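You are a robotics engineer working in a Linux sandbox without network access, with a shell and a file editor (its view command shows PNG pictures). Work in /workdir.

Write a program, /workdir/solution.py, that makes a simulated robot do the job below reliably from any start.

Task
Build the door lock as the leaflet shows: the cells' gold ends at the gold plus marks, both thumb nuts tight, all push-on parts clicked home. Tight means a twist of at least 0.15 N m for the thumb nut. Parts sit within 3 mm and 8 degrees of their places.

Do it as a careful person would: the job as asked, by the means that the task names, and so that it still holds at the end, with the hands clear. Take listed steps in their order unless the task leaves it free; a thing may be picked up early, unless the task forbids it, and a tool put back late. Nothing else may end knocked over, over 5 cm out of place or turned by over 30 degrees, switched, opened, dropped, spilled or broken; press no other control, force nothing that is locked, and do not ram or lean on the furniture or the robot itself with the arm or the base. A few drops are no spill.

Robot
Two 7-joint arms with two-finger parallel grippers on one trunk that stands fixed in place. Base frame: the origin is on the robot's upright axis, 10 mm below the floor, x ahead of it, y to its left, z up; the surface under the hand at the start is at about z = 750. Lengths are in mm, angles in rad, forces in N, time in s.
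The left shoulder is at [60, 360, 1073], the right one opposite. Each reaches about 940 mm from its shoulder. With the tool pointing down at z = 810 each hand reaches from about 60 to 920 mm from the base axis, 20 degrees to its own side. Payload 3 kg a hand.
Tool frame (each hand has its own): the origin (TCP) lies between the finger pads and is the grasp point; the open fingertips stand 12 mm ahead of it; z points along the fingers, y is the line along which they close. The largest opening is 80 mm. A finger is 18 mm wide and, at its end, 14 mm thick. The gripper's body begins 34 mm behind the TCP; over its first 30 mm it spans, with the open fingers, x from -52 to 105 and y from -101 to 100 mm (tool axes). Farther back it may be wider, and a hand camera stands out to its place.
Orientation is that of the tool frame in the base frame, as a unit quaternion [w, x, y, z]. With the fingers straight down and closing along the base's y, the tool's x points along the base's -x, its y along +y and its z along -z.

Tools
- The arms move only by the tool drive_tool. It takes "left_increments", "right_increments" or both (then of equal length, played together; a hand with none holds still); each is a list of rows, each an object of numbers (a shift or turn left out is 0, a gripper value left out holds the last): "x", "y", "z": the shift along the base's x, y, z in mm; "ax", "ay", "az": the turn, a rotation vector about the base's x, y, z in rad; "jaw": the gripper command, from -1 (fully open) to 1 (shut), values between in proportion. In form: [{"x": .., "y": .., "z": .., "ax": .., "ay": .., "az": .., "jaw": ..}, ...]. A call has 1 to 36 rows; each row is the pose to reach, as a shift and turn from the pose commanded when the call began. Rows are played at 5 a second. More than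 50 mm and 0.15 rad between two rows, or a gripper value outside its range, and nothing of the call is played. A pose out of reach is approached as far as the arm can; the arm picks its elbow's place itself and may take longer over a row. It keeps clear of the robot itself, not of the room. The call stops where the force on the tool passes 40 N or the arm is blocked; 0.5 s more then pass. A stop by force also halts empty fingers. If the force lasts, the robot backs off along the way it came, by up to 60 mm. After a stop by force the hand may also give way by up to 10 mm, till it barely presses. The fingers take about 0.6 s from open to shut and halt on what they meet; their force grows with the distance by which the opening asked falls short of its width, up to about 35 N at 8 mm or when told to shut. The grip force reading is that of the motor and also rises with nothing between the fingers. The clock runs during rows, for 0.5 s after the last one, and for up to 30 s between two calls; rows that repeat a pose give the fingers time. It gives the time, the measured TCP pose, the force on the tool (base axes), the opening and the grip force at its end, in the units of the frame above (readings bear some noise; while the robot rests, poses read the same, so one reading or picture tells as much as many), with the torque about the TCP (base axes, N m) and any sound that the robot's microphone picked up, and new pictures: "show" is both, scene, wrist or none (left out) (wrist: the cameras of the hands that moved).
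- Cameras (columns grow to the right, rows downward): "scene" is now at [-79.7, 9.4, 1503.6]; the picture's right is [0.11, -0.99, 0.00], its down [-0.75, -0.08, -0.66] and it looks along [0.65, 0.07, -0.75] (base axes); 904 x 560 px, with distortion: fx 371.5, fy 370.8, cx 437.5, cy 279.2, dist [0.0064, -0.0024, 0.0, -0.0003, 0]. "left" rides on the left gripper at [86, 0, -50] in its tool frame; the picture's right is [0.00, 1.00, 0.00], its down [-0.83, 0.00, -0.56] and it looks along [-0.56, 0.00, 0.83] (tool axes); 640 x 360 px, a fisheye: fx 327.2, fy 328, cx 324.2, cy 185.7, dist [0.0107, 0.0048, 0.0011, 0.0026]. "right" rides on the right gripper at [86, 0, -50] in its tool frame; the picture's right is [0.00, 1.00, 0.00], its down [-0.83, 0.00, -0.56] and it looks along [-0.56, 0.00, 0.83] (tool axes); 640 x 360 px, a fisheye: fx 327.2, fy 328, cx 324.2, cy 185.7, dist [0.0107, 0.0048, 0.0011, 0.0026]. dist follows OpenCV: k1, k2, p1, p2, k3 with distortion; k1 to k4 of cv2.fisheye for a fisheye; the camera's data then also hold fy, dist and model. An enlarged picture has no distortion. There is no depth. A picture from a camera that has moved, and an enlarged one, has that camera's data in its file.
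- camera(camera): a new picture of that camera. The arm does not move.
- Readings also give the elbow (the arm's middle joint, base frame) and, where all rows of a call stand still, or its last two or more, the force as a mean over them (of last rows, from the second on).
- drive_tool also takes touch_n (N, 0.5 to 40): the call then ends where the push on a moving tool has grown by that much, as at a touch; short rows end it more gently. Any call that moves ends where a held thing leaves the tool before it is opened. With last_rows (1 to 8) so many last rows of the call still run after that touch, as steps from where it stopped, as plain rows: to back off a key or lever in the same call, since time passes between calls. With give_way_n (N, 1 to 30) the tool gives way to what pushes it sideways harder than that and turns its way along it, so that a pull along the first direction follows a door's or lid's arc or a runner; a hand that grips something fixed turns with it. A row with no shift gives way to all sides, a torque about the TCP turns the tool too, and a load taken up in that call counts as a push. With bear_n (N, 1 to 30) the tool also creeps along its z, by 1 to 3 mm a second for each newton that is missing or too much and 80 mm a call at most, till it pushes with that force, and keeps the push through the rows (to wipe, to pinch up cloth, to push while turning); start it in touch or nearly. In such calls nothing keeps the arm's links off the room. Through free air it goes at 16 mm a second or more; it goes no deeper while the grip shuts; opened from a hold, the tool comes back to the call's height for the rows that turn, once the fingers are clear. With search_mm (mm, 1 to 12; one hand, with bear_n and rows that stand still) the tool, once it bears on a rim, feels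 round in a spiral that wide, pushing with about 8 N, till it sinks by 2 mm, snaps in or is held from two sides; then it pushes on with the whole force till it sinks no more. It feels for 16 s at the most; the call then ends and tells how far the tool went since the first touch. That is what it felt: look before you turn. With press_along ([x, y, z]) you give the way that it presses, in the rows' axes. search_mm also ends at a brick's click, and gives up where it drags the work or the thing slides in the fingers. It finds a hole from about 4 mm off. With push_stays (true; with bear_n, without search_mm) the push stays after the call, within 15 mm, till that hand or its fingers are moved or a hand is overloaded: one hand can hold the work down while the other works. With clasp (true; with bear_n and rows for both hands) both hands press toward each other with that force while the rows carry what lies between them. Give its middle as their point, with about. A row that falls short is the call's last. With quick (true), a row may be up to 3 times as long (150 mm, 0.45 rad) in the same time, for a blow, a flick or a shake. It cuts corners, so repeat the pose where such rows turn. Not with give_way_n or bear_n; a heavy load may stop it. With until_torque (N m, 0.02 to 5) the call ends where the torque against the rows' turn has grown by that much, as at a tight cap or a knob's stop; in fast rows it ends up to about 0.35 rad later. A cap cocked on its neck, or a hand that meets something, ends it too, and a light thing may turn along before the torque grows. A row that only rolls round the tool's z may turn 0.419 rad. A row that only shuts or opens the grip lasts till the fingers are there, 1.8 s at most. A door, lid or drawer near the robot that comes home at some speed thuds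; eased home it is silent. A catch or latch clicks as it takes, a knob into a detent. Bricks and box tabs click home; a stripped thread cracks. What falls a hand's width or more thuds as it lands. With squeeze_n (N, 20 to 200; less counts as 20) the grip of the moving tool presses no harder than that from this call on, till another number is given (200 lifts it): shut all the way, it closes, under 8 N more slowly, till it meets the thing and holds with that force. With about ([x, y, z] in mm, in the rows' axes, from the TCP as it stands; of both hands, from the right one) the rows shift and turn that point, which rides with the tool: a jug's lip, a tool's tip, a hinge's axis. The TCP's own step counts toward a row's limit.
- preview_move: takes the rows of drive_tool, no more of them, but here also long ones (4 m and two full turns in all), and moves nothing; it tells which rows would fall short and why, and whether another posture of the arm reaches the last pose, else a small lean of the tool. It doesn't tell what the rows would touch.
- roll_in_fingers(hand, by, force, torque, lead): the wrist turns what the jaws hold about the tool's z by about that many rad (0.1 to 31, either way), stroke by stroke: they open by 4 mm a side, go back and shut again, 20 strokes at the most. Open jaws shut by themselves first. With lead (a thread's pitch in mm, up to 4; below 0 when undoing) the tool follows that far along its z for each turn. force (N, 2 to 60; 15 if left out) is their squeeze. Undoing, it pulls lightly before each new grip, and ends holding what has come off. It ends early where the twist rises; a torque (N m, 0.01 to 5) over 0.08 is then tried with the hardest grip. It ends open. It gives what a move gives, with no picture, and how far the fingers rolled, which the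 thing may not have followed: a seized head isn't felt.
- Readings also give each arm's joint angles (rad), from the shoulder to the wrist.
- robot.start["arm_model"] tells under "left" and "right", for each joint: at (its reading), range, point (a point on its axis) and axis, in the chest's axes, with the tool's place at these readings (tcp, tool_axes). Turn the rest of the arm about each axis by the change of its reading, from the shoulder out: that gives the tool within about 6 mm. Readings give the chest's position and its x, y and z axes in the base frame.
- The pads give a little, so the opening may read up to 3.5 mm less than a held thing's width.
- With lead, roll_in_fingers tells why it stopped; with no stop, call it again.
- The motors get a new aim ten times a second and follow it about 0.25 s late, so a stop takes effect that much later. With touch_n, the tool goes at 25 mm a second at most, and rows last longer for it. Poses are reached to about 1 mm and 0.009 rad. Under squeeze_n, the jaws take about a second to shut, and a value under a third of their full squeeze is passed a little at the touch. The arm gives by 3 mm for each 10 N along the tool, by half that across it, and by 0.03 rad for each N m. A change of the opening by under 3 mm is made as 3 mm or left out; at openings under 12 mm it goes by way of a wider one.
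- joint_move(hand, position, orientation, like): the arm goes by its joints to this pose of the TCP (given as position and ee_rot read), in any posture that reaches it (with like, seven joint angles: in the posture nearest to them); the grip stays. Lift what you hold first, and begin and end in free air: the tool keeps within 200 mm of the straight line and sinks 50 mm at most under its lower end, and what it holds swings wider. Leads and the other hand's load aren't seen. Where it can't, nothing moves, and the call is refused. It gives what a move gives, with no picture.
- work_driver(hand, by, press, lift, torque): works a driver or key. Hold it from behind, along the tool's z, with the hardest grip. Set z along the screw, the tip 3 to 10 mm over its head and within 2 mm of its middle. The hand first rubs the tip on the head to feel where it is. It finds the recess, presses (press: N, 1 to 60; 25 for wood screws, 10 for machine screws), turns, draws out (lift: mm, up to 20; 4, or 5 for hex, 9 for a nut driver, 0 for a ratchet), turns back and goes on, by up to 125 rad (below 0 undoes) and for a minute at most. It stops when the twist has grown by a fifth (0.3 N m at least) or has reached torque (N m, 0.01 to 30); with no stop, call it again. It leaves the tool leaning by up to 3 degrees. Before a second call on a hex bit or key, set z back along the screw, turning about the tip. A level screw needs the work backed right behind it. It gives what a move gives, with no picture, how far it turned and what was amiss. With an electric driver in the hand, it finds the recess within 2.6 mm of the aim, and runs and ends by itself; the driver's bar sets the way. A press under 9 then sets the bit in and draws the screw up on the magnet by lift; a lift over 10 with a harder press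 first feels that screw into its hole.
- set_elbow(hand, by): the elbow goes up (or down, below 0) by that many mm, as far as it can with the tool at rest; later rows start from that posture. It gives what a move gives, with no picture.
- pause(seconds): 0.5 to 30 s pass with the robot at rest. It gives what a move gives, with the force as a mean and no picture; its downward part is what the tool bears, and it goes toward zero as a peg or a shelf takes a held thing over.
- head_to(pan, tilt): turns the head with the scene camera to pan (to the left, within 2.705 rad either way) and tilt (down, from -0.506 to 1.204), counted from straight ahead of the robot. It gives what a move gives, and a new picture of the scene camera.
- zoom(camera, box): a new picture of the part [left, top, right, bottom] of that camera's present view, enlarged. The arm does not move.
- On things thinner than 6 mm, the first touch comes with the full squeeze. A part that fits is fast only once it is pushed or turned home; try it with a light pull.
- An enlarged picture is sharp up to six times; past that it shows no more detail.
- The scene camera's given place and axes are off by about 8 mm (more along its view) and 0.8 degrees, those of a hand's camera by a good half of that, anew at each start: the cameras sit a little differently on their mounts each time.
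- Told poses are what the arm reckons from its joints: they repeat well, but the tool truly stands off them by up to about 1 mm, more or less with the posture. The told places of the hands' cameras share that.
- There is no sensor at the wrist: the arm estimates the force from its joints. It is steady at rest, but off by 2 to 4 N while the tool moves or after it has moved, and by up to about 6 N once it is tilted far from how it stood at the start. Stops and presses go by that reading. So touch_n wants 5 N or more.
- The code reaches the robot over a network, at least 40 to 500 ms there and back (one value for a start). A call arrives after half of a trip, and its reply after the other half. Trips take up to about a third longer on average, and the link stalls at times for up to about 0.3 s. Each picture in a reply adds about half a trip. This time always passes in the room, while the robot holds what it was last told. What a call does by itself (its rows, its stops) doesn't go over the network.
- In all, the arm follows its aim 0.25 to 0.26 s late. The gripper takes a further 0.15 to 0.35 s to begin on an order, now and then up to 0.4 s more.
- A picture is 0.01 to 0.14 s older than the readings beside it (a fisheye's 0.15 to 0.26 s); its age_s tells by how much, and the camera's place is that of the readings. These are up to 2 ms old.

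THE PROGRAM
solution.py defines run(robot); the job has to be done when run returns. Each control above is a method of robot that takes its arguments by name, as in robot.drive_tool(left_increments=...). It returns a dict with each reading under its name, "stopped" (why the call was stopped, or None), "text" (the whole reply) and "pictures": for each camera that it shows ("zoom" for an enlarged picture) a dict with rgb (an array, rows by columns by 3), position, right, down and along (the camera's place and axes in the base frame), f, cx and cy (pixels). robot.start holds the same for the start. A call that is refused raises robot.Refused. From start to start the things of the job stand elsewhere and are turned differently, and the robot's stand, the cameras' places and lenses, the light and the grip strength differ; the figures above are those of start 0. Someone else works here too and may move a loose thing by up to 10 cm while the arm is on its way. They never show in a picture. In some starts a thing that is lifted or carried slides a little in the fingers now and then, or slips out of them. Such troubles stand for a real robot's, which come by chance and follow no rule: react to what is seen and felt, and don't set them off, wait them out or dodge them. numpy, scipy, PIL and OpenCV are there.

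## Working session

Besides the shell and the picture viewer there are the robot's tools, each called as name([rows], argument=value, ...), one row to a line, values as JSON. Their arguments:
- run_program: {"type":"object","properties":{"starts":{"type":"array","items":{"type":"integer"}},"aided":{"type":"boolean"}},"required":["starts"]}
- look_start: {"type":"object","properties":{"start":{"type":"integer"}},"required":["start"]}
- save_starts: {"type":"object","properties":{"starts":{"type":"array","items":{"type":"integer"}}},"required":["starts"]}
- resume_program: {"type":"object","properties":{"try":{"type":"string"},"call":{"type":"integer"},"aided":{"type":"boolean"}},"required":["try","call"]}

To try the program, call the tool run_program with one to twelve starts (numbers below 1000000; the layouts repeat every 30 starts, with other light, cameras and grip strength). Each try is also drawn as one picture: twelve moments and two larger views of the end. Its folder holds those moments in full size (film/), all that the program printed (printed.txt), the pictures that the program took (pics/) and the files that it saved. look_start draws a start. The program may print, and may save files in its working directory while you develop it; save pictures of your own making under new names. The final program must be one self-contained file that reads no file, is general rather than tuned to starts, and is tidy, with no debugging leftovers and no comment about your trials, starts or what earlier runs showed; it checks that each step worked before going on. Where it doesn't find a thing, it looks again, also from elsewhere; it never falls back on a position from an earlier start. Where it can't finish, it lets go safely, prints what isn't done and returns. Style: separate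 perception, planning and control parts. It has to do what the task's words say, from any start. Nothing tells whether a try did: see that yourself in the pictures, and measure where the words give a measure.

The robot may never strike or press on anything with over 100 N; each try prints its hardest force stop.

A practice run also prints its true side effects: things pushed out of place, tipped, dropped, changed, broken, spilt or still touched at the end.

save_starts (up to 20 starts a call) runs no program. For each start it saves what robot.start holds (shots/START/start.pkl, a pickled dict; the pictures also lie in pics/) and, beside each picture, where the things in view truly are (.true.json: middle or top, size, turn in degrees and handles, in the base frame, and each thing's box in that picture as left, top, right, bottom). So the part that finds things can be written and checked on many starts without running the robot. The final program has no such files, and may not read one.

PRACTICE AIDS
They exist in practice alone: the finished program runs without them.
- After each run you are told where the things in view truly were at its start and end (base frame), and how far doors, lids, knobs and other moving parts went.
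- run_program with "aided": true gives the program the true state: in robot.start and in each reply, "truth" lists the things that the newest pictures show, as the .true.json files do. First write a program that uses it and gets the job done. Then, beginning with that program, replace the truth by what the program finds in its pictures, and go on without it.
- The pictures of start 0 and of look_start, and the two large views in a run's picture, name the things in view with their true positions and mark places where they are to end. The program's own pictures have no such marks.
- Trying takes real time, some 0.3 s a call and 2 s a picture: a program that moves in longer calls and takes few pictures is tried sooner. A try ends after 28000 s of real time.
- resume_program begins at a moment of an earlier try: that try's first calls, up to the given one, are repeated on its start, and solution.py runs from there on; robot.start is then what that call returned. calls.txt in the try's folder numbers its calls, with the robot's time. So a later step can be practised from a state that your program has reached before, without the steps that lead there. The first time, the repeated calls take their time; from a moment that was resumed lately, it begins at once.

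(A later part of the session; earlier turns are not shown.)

```bash
cd /workdir && ls runs | tail -30 && wc -l src/*.py dev/*.py
```

```text
023_start4
023_start5
023_start6
023_start7
023_start8
023_start9
024_start0
025_start0
026_start0
027_start0
027_start1
027_start2
028_start1
028_start10
028_start11
028_start12
028_start2
028_start3
028_start4
028_start5
028_start6
028_start7
028_start8
028_start9
030_start13
030_start14
030_start15
030_start16
030_start17
030_start18
   122 src/a_head.py
   276 src/b_shape.py
   215 src/c_parts.py
   267 src/d_view.py
   182 src/e_survey.py
    75 src/f_calib.py
    78 src/f_search.py
   120 src/g_scene.py
   394 src/h_reach.py
   172 src/m_control.py
   429 src/p_job.py
    34 dev/c1.py
    46 dev/cal0.py
    14 dev/drops.py
    15 dev/e1.py
    12 dev/e10.py
    13 dev/e11.py
    30 dev/e12.py
    20 dev/e13.py
    20 dev/e14.py
    23 dev/e15.py
    25 dev/e16.py
    28 dev/e17.py
    10 dev/e2.py
     9 dev/e3.py
    22 dev/e4.py
    37 dev/e5.py
    24 dev/e6.py
     8 dev/e7.py
    38 dev/e8.py
    33 dev/e9.py
     8 dev/ed.py
    45 dev/explib.py
    50 dev/lib.py
    54 dev/m_case.py
    27 dev/m_case2.py
    18 dev/m_fing.py
    93 dev/m_parts.py
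    49 dev/meas.py
    13 dev/mont.py
    23 dev/ortho.py
    20 dev/r1.py
    26 dev/t_cal.py
    31 dev/t_fit.py
    19 dev/t_plan.py
     8 dev/t_right.py
    22 dev/t_survey.py
    99 dev/trace.py
   150 dev/x1.py
  3546 total
```

```bash
cd /workdir && for s in 13 14 15 16 17 18; do echo "=== $s"; grep -E "Setback|DROP|LET GO" runs/030_start$s/trace.txt | cut -c1-200; done
```

```text
=== 13
#36 81s    DROP circuit board [652.2, 372.1, 770.3]
#36 85s Setback in fitting the circuit board: the left arm was stopped: stopped in row 14 (left hand): the held thing left the tool; the commanded pose is now the measured one
#61 161s Setback in fitting the circuit board: the fingers did not close on the circuit board as they should
#113 318s    DROP deadbolt [446.6, 221.8, 809.9]
#113 320s Setback in fitting the deadbolt: the right arm was stopped: stopped in row 8 (right hand): the held thing left the tool; the commanded pose is now the measured one
#177 464s Setback in fitting the white gear: the white gear is not where it was
#191 493s Setback in fitting the white gear: the white gear is not where it was
#205 521s Setback in fitting the white gear: the white gear is not where it was
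#219 549s Setback in fitting the white gear: the white gear is not where it was
#233 576s Setback in fitting the white gear: the white gear is not where it was
#247 604s Setback in fitting the white gear: the white gear is not where it was
#261 633s Setback in fitting the white gear: the white gear is not where it was
#275 662s Setback in fitting the white gear: the white gear is not where it was
#289 690s Setback in fitting the white gear: the white gear is not where it was
=== 14
#101 195s    LET GO yellow gear [636. -77. 803.]
#103 197s Setback in fitting the yellow gear: dev drop
#246 456s Setback in fitting the sensor: the sensor did not click
#273 499s Setback in fitting the sensor: the sensor did not click
#323 624s Setback in fitting the sensor: the sensor did not click
#350 666s Setback in fitting the sensor: the sensor did not click
#409 790s Setback in fitting the sensor: the sensor did not click
#435 832s Setback in fitting the sensor: the sensor did not click
#490 988s Setback in fitting the sensor: the sensor is not where it was
#521 1090s Setback in fitting the sensor: the left arm was stopped: stopped in row 4 (left hand): the force on the tool changed by as much as was asked; the commanded pose now lies on the row's line, 
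#581 1210s Setback in fitting the sensor: the sensor did not click
=== 15
#115 237s    LET GO white gear [589. 133. 798.]
#117 240s Setback in fitting the white gear: dev drop
#200 487s Setback in fitting the white gear: no white gear is in sight
#293 773s Setback in fitting the white gear: no white gear is in sight
#394 1090s Setback in fitting the white gear: no white gear is in sight
#485 1388s Setback in fitting the white gear: no white gear is in sight
#579 1688s Setback in fitting the white gear: no white gear is in sight
#673 1985s Setback in fitting the white gear: no white gear is in sight
#764 2273s Setback in fitting the white gear: no white gear is in sight
#858 2570s Setback in fitting the white gear: no white gear is in sight
=== 16
#39 102s    DROP case [407.3, 14.0, 788.3]
#39 104s Setback in fitting the circuit board: the left arm was stopped: stopped in row 3 (left hand): the held thing left the tool; the commanded pose is now the measured one
#131 271s    LET GO black gear [389.   6. 821.]
#133 273s Setback in fitting the black gear: dev drop
#487 904s    LET GO button [416.  56. 798.]
#489 907s Setback in fitting the button: dev drop
#689 1236s    LET GO cell [452. 131. 805.]
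#691 1239s Setback in fitting the cell: dev drop
#778 1486s Setback in fitting the cell: no cell is in sight
#867 1743s Setback in fitting the cell: no cell is in sight
#953 1991s Setback in fitting the cell: no cell is in sight
#1032 2210s Setback in fitting the cell: no cell is in sight
#1121 2462s Setback in fitting the cell: no cell is in sight
#1207 2708s Setback in fitting the cell: no cell is in sight
#1285 2933s Setback in fitting the cell: no cell is in sight
#1374 3188s Setback in fitting the cell: no cell is in sight
=== 17
#170 335s    LET GO sensor [515. -10. 799.]
#172 337s Setback in fitting the sensor: dev drop
#262 580s Setback in fitting the sensor: no way was found to bring the sensor to its seat
#379 917s Setback in fitting the sensor: no way was found to bring the sensor to its seat
#400 986s Setback in fitting the sensor: no way was found to bring the sensor to its seat
#422 1064s Setback in fitting the sensor: no way was found to bring the sensor to its seat
#473 1216s Setback in fitting the sensor: no way was found to bring the sensor to its seat
#494 1284s Setback in fitting the sensor: no way was found to bring the sensor to its seat
#657 1776s Setback in fitting the sensor: no way was found to bring the sensor to its seat
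#714 1947s Setback in fitting the sensor: no way was found to bring the sensor to its seat
=== 18
#37 90s    LET GO circuit board [632.  10. 802.]
#39 92s Setback in fitting the circuit board: dev drop
#83 270s    DROP circuit board [588.3, 13.3, 820.3]
#83 273s Setback in fitting the circuit board: the right arm was stopped: stopped in row 8 (right hand): the held thing left the tool; the commanded pose is now the measured one
#254 583s    LET GO motor [607. -61. 803.]
#256 585s Setback in fitting the motor: dev drop
#332 952s Setback in fitting the motor: no motor is in sight
#408 1351s Setback in fitting the motor: no motor is in sight
#484 1745s Setback in fitting the motor: no motor is in sight
#561 1993s Setback in fitting the motor: the motor did not click
#588 2045s Setback in fitting the motor: the motor did not click
#653 2338s Setback in fitting the motor: no motor is in sight
#756 2873s Setback in fitting the motor: no motor is in sight
#836 3279s Setback in fitting the motor: no motor is in sight
```

```bash
cd /workdir && cat src/a_head.py src/b_shape.py
```

```text
"""Builds the door lock of the leaflet with two arms.

Geometry    poses as 4x4 matrices
Models      the parts as solids, and their seats in the case
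Perception  finds the parts in pictures by their colours and by fitting the models' edges
Planning    kinematics, clearances, and the choice of hands, grips and places
Control     guarded arm and finger moves
Job         the leaflet's steps, each checked before the next

Lengths are in mm, angles in rad, forces in N.
"""
from dataclasses import dataclass, field, replace
from functools import cached_property, lru_cache, partial
from itertools import groupby, islice, product

import cv2
import numpy as np
from scipy.ndimage import gaussian_filter1d
from scipy.spatial.transform import Rotation

# =====================================================================================
# Geometry
# =====================================================================================

X, Y, Z = np.eye(3)
HALF_TURN, FULL_TURN = np.pi, 2 * np.pi
DOWN = np.diag([-1.0, 1.0, -1.0])


def turn(vector):
    return Rotation.from_rotvec(vector).as_matrix()


def turn_vector(matrix):
    return Rotation.from_matrix(matrix[:3, :3]).as_rotvec()


def pose(position=(0, 0, 0), rotation=None):
    matrix = np.eye(4)
    matrix[:3, 3] = position
    if rotation is not None:
        matrix[:3, :3] = rotation
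    return matrix


def flat_pose(x, y, z, yaw=0.0):
    return pose((x, y, z), turn(Z * yaw))


def inverse(matrix):
    return pose(-matrix[:3, :3].T @ matrix[:3, 3], matrix[:3, :3].T)


def apply(matrix, points):
    return np.asarray(points, float) @ matrix[:3, :3].T + matrix[:3, 3]


def shifted(matrix, vector):
    return pose(matrix[:3, 3] + vector, matrix[:3, :3])


def nudged(matrix, change):
    """The pose shifted by change[:3] and turned by change[3:6], both in its own axes."""
    return matrix @ pose(change[:3], turn(change[3:6]))


def offset(start, end):
    """The change for which nudged(start, change) is end."""
    step = inverse(start) @ end
    return np.r_[step[:3, 3], turn_vector(step)]


def yaw_of(matrix):
    return np.arctan2(matrix[1, 0] - matrix[0, 1], matrix[0, 0] + matrix[1, 1])


def tilt_of(matrix):
    return np.arccos(np.clip(matrix[2, 2], -1, 1))


def direction(yaw):
    return np.array([np.cos(yaw), np.sin(yaw), 0.0])


def ring(radius, z, count=6):
    return [radius * direction(FULL_TURN * k / count) + Z * z for k in range(count)]


def grid(xs, ys, z):
    return list(product(xs, ys, [z]))


def stations(first, last, most):
    """Evenly spaced values from first to last, no farther apart than most."""
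    return np.linspace(first, last, int(abs(last - first) / most) + 2)


def tool_pose(position, heading, lean=(0, 0, 0)):
    """The tool pointing down, its camera looking toward heading, then leant by a level rotation vector."""
    return pose(position, turn(lean) @ turn(Z * heading) @ DOWN)


def heading_of(tool):
    return yaw_of(tool[:3, :3] @ DOWN)


def lean_of(tool):
    return turn_vector(tool[:3, :3] @ DOWN @ turn(-Z * heading_of(tool)))


def wrap(angle, period=FULL_TURN):
    return (angle + period / 2) % period - period / 2


def unit(vectors):
    return vectors / (np.linalg.norm(vectors, axis=-1, keepdims=True) + 1e-12)


def norm(vector):
    return float(np.linalg.norm(vector))


# =====================================================================================
# Models
# =====================================================================================

FAR = 15.0      # a gap beyond which its size is of no interest


class Shape:
    """A thing as solids that block the view, and as points along the edges that show in pictures.

    An edge point has a place on the core of its rounding, a tangent, the normals of the two faces
    that meet there, and the rounding's radius.
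    """

    def __init__(self, spacing=1.5):
        self.spacing = spacing
        self.rows = [np.zeros((0, 13))]
        self.boxes = []             # low corner, high corner and rounding
        self.rods = []              # x, y, radius, bottom, top and rounding
        self.frame = np.eye(4)      # where the solids' axes lie

    @cached_property
    def edges(self):
        return np.vstack(self.rows)

    @cached_property
    def corners(self):
        """The corners of the box round all solids."""
        ends = [box[:2] for box in self.boxes] + [((x - r, y - r, z0), (x + r, y + r, z1)) for x, y, r, z0, z1, _ in self.rods]
        return apply(self.frame, list(product(*zip(np.min(ends, axis=(0, 1)), np.max(ends, axis=(0, 1))))))

    @cached_property
    def skin(self):
        """Points all over the surface."""
        points, step = [], 1.6 * self.spacing
        for low, high, rounding in self.boxes:
            lattice = np.array(list(product(*(stations(a, b, step) for a, b in zip(low, high)))))
            shell = lattice[np.any((lattice == low) | (lattice == high), axis=1)]
            core = np.clip(shell, low + rounding, high - rounding)
            points.append(core + rounding * unit(shell - core))
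        for x, y, radius, z0, z1, rounding in self.rods:
            ends = product(stations(1, radius - rounding, step), (z0, z1))
            side = product([radius], stations(z0 + rounding, z1 - rounding, step))
            points += [np.add(ring(r, z, 36), (x, y, 0)) for r, z in (*ends, *side)]
        return np.vstack([apply(self.frame, np.vstack(points)), self.edges[self.edges[:, 12] == 0, :3]])

    def placed(self, frame):
        """A copy of the shape, moved to frame."""
        shape = Shape(self.spacing)
        shape.boxes, shape.rods, shape.frame = self.boxes, self.rods, frame @ self.frame
        directions = [self.edges[:, i:i + 3] @ frame[:3, :3].T for i in (3, 6, 9)]
        shape.rows = [np.hstack([apply(frame, self.edges[:, :3]), *directions, self.edges[:, 12:]])]
        return shape

    def _fractions(self, length):
        count = int(length / self.spacing + 0.37) + 1
        return (np.arange(count)[:, None] + 0.5) / count

    def _add(self, points, tangents, first, second, rounding):
        columns = np.broadcast_arrays(points, tangents, first, second)
        self.rows.append(np.hstack(columns + (np.full((len(points), 1), rounding),)))

    def line(self, start, end, first=Z, second=Z, rounding=0.0):
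        start, end = np.array(start, float), np.array(end, float)
        points = start + self._fractions(norm(end - start)) * (end - start)
        self._add(points, unit(end - start), first, second, rounding)
        return self

    def circle(self, x, y, z, radius, face=Z, side=0, rounding=0.0):
        """A round mark (side 0), an outer rim (side 1) or the rim of a hole (side -1)."""
        angle = 2 * np.pi * self._fractions(2 * np.pi * radius)
        outward = np.cos(angle) * X + np.sin(angle) * Y
        core = (x, y, z) + outward * (radius - side * rounding) - face * rounding
        self._add(core, np.cross(Z, outward), face, side * outward if side else face, rounding)
        return self

    def band(self, z, radius):
        """A mark round the side of a rod on the axis."""
        angle = 2 * np.pi * self._fractions(2 * np.pi * radius)
        outward = np.cos(angle) * X + np.sin(angle) * Y
        self._add(outward * radius + Z * z, np.cross(Z, outward), outward, outward, 0.0)
        return self

    def mark(self, x0, x1, y0, y1, z):
        corners = [(x0, y0, z), (x1, y0, z), (x1, y1, z), (x0, y1, z)]
        for start, end in zip(corners, corners[1:] + corners[:1]):
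            self.line(start, end)
        return self

    def box(self, x0, x1, y0, y1, z0, z1, rounding=0.0, show="top sides"):
        self.boxes.append((np.array((x0, y0, z0)), np.array((x1, y1, z1)), rounding))
        r = rounding
        corners = [(x0 + r, y0 + r), (x1 - r, y0 + r), (x1 - r, y1 - r), (x0 + r, y1 - r)]
        normals = [-Y, X, Y, -X]
        for i, (corner, normal) in enumerate(zip(corners, normals)):
            following = corners[(i + 1) % 4]
            if "top" in show:
                self.line((*corner, z1 - r), (*following, z1 - r), Z, normal, r)
            if "foot" in show:
                self.line((*corner, z0 + r), (*following, z0 + r), -Z, normal, r)
            if "seam" in show:
                self.line((*corner, z0) + r * normal, (*following, z0) + r * normal, normal, normal)
            if "sides" in show:
                self.line((*corner, z0 + r), (*corner, z1 - r), normal, normals[i - 1], r)
        return self

    def rod(self, x, y, radius, z0, z1, rounding=0.0, show="top sides", solid=True):
        if solid:
            self.rods.append((x, y, radius, z0, z1, rounding))
        if "top" in show:
            self.circle(x, y, z1, radius, Z, 1, rounding)
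        if "foot" in show:
            self.circle(x, y, z0, radius, -Z, 1, rounding)
        if "sides" in show:
            for way in (1, -1):
                ends = [(x, y, z0 + rounding), (x, y, z1 - rounding)][::way]
                self.line(*ends, 0 * Z, 0 * Z, radius)
        return self

    def gear(self, count, root, tip, root_width, tip_width, height):
        self.rod(0, 0, root, 0, height, show="")
        for k in range(count):
            rotation = turn(Z * 2 * np.pi * k / count)
            outline = [(root, -root_width / 2), (tip, -tip_width / 2), (tip, tip_width / 2), (root, root_width / 2)]
            corners = [rotation @ (x, y, height) for x, y in outline]
            normals = [unit(np.cross(b - a, Z)) for a, b in zip(corners, corners[1:])]
            for a, b, normal in zip(corners, corners[1:], normals):
                self.line(a, b, Z, normal)
            for i in (1, 2):
                self.line(corners[i] - Z * height, corners[i], normals[i - 1], normals[i])
            self.line(corners[1] - Z * height, corners[2] - Z * height, -Z, normals[1])
        return self

    def outline(self, eye):
        """Where the edges lie as seen from eye, and which of them face it."""
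        core, tangent, first, second = (self.edges[:, i:i + 3] for i in (0, 3, 6, 9))
        rounding = self.edges[:, 12:]
        distance = np.linalg.norm(eye - core, axis=1, keepdims=True)
        sight = (eye - core) / distance
        across = unit(np.cross(tangent, sight))
        between = first + second
        across[np.sum(across * between, axis=1) < 0] *= -1
        facing = np.sum(first * sight, axis=1) > 0, np.sum(second * sight, axis=1) > 0
        flank = ~first.any(axis=1)
        crease = facing[0] & facing[1]
        outward = np.where(crease[:, None], unit(between), unit(across + sight * rounding / distance))
        seen = (facing[0] | facing[1] | flank) & ~(crease & (rounding[:, 0] > 1.5))
        return core + outward * rounding, tangent, seen

    def hides(self, points, eye, margin):
        """Which of the points lie behind the solids, these grown by margin."""
        points, eye = apply(inverse(self.frame), points), apply(inverse(self.frame), eye)
        hidden = np.zeros(len(points), bool)
        ray = eye - points
        ray[np.abs(ray) < 1e-6] = 1e-6
        near = 0.6 / np.linalg.norm(ray, axis=1)
        for low, high, rounding in self.boxes:
            grown = margin - 0.3 * rounding
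            low, high = (low - grown - points) / ray, (high + grown - points) / ray
            enter, leave = np.minimum(low, high).max(axis=1), np.maximum(low, high).min(axis=1)
            hidden |= (leave > np.maximum(enter, near)) & (enter < 1)
        square = np.sum(ray[:, :2] ** 2, axis=1)
        for x, y, radius, z0, z1, rounding in self.rods:
            start, grown = points[:, :2] - (x, y), margin - 0.3 * rounding
            middle = -np.sum(start * ray[:, :2], axis=1) / square
            half = middle ** 2 - (np.sum(start ** 2, axis=1) - (radius + grown) ** 2) / square
            half = np.sqrt(np.maximum(half, 0))
            low, high = (z0 - grown - points[:, 2]) / ray[:, 2], (z1 + grown - points[:, 2]) / ray[:, 2]
            enter = np.maximum(middle - half, np.minimum(low, high))
            leave = np.minimum(middle + half, np.maximum(low, high))
            hidden |= (leave > np.maximum(enter, near)) & (enter < 1)
        return hidden

    def distance(self, points):
        """How far the nearest of the points is from the solids, up to FAR; below 0 inside."""
        near = np.all((points > self.corners.min(axis=0) - FAR) & (points < self.corners.max(axis=0) + FAR), axis=1)
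        if not near.any():
            return FAR
        points = apply(inverse(self.frame), points[near])
        gaps = [np.maximum(low - points, points - high) for low, high, _ in self.boxes]
        for x, y, radius, z0, z1, _ in self.rods:
            along = np.maximum(z0 - points[:, 2], points[:, 2] - z1)
            gaps.append(np.c_[np.hypot(points[:, 0] - x, points[:, 1] - y) - radius, along])
        return min(FAR, *(np.min(np.linalg.norm(np.maximum(gap, 0), axis=1) + np.minimum(gap.max(axis=1), 0))
                          for gap in gaps))


class Group(Shape):
    """Several shapes as one."""

    def __init__(self, members):
        super().__init__()
        corners = np.vstack([member.corners for member in members])
        self.members, self.rows = members, [member.edges for member in members]
        self.boxes = [(corners.min(axis=0), corners.max(axis=0), 0.0)]

    @cached_property
    def skin(self):
        return np.vstack([member.skin for member in self.members])

    def hides(self, points, eye, margin):
        return np.any([member.hides(points, eye, margin) for member in self.members], axis=0)

    def distance(self, points):
        return min(member.distance(points) for member in self.members)


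@dataclass(eq=False)
class Body:
    """A shape at a pose, at the size that it has here."""
    shape: Shape
    pose: np.ndarray
    scale: float = 1.0

    def to_world(self, points):
        return apply(self.pose, np.asarray(points, float) * self.scale)

    def to_own(self, points):
        return apply(inverse(self.pose), points) / self.scale

    def at(self, new_pose):
        return Body(self.shape, new_pose, self.scale)

    def turned(self, rotation):
        """The body after that rotation about its middle."""
        return self.at(pose(self.middle, rotation) @ shifted(self.pose, -self.middle))

    def flipped(self, angle=HALF_TURN):
        return self.turned(turn(self.pose[:3, 0] * angle))

    def levelled(self):
        return self.turned(turn(Z * yaw_of(self.pose)) @ self.pose[:3, :3].T)

    def resting_on(self, level):
        return self.at(shifted(self.pose, Z * (level - self.bottom)))

    @property
    def is_upright(self):
        return tilt_of(self.pose) < 0.1

    @property
    def skin(self):
        return self.to_world(self.shape.skin)

    @property
    def bottom(self):
        return self.skin[:, 2].min()

    @property
    def position(self):
        return self.pose[:3, 3]

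    @property
    def corners(self):
        return self.to_world(self.shape.corners)

    @property
    def middle(self):
        return self.corners.mean(axis=0)

    @property
    def radius(self):
        return norm(self.corners[0] - self.middle)

    def lattice(self):
        """Points that fill the box round the body."""
        low, high = self.shape.corners.min(axis=0), self.shape.corners.max(axis=0)
        return self.to_world(list(product(*(stations(a, b, 18) for a, b in zip(low, high)))))

    def hides(self, points, eye, margin=1.0):
        return self.shape.hides(self.to_own(points), self.to_own(eye), margin)

    def distance(self, points):
        return self.shape.distance(self.to_own(points)) * self.scale
```

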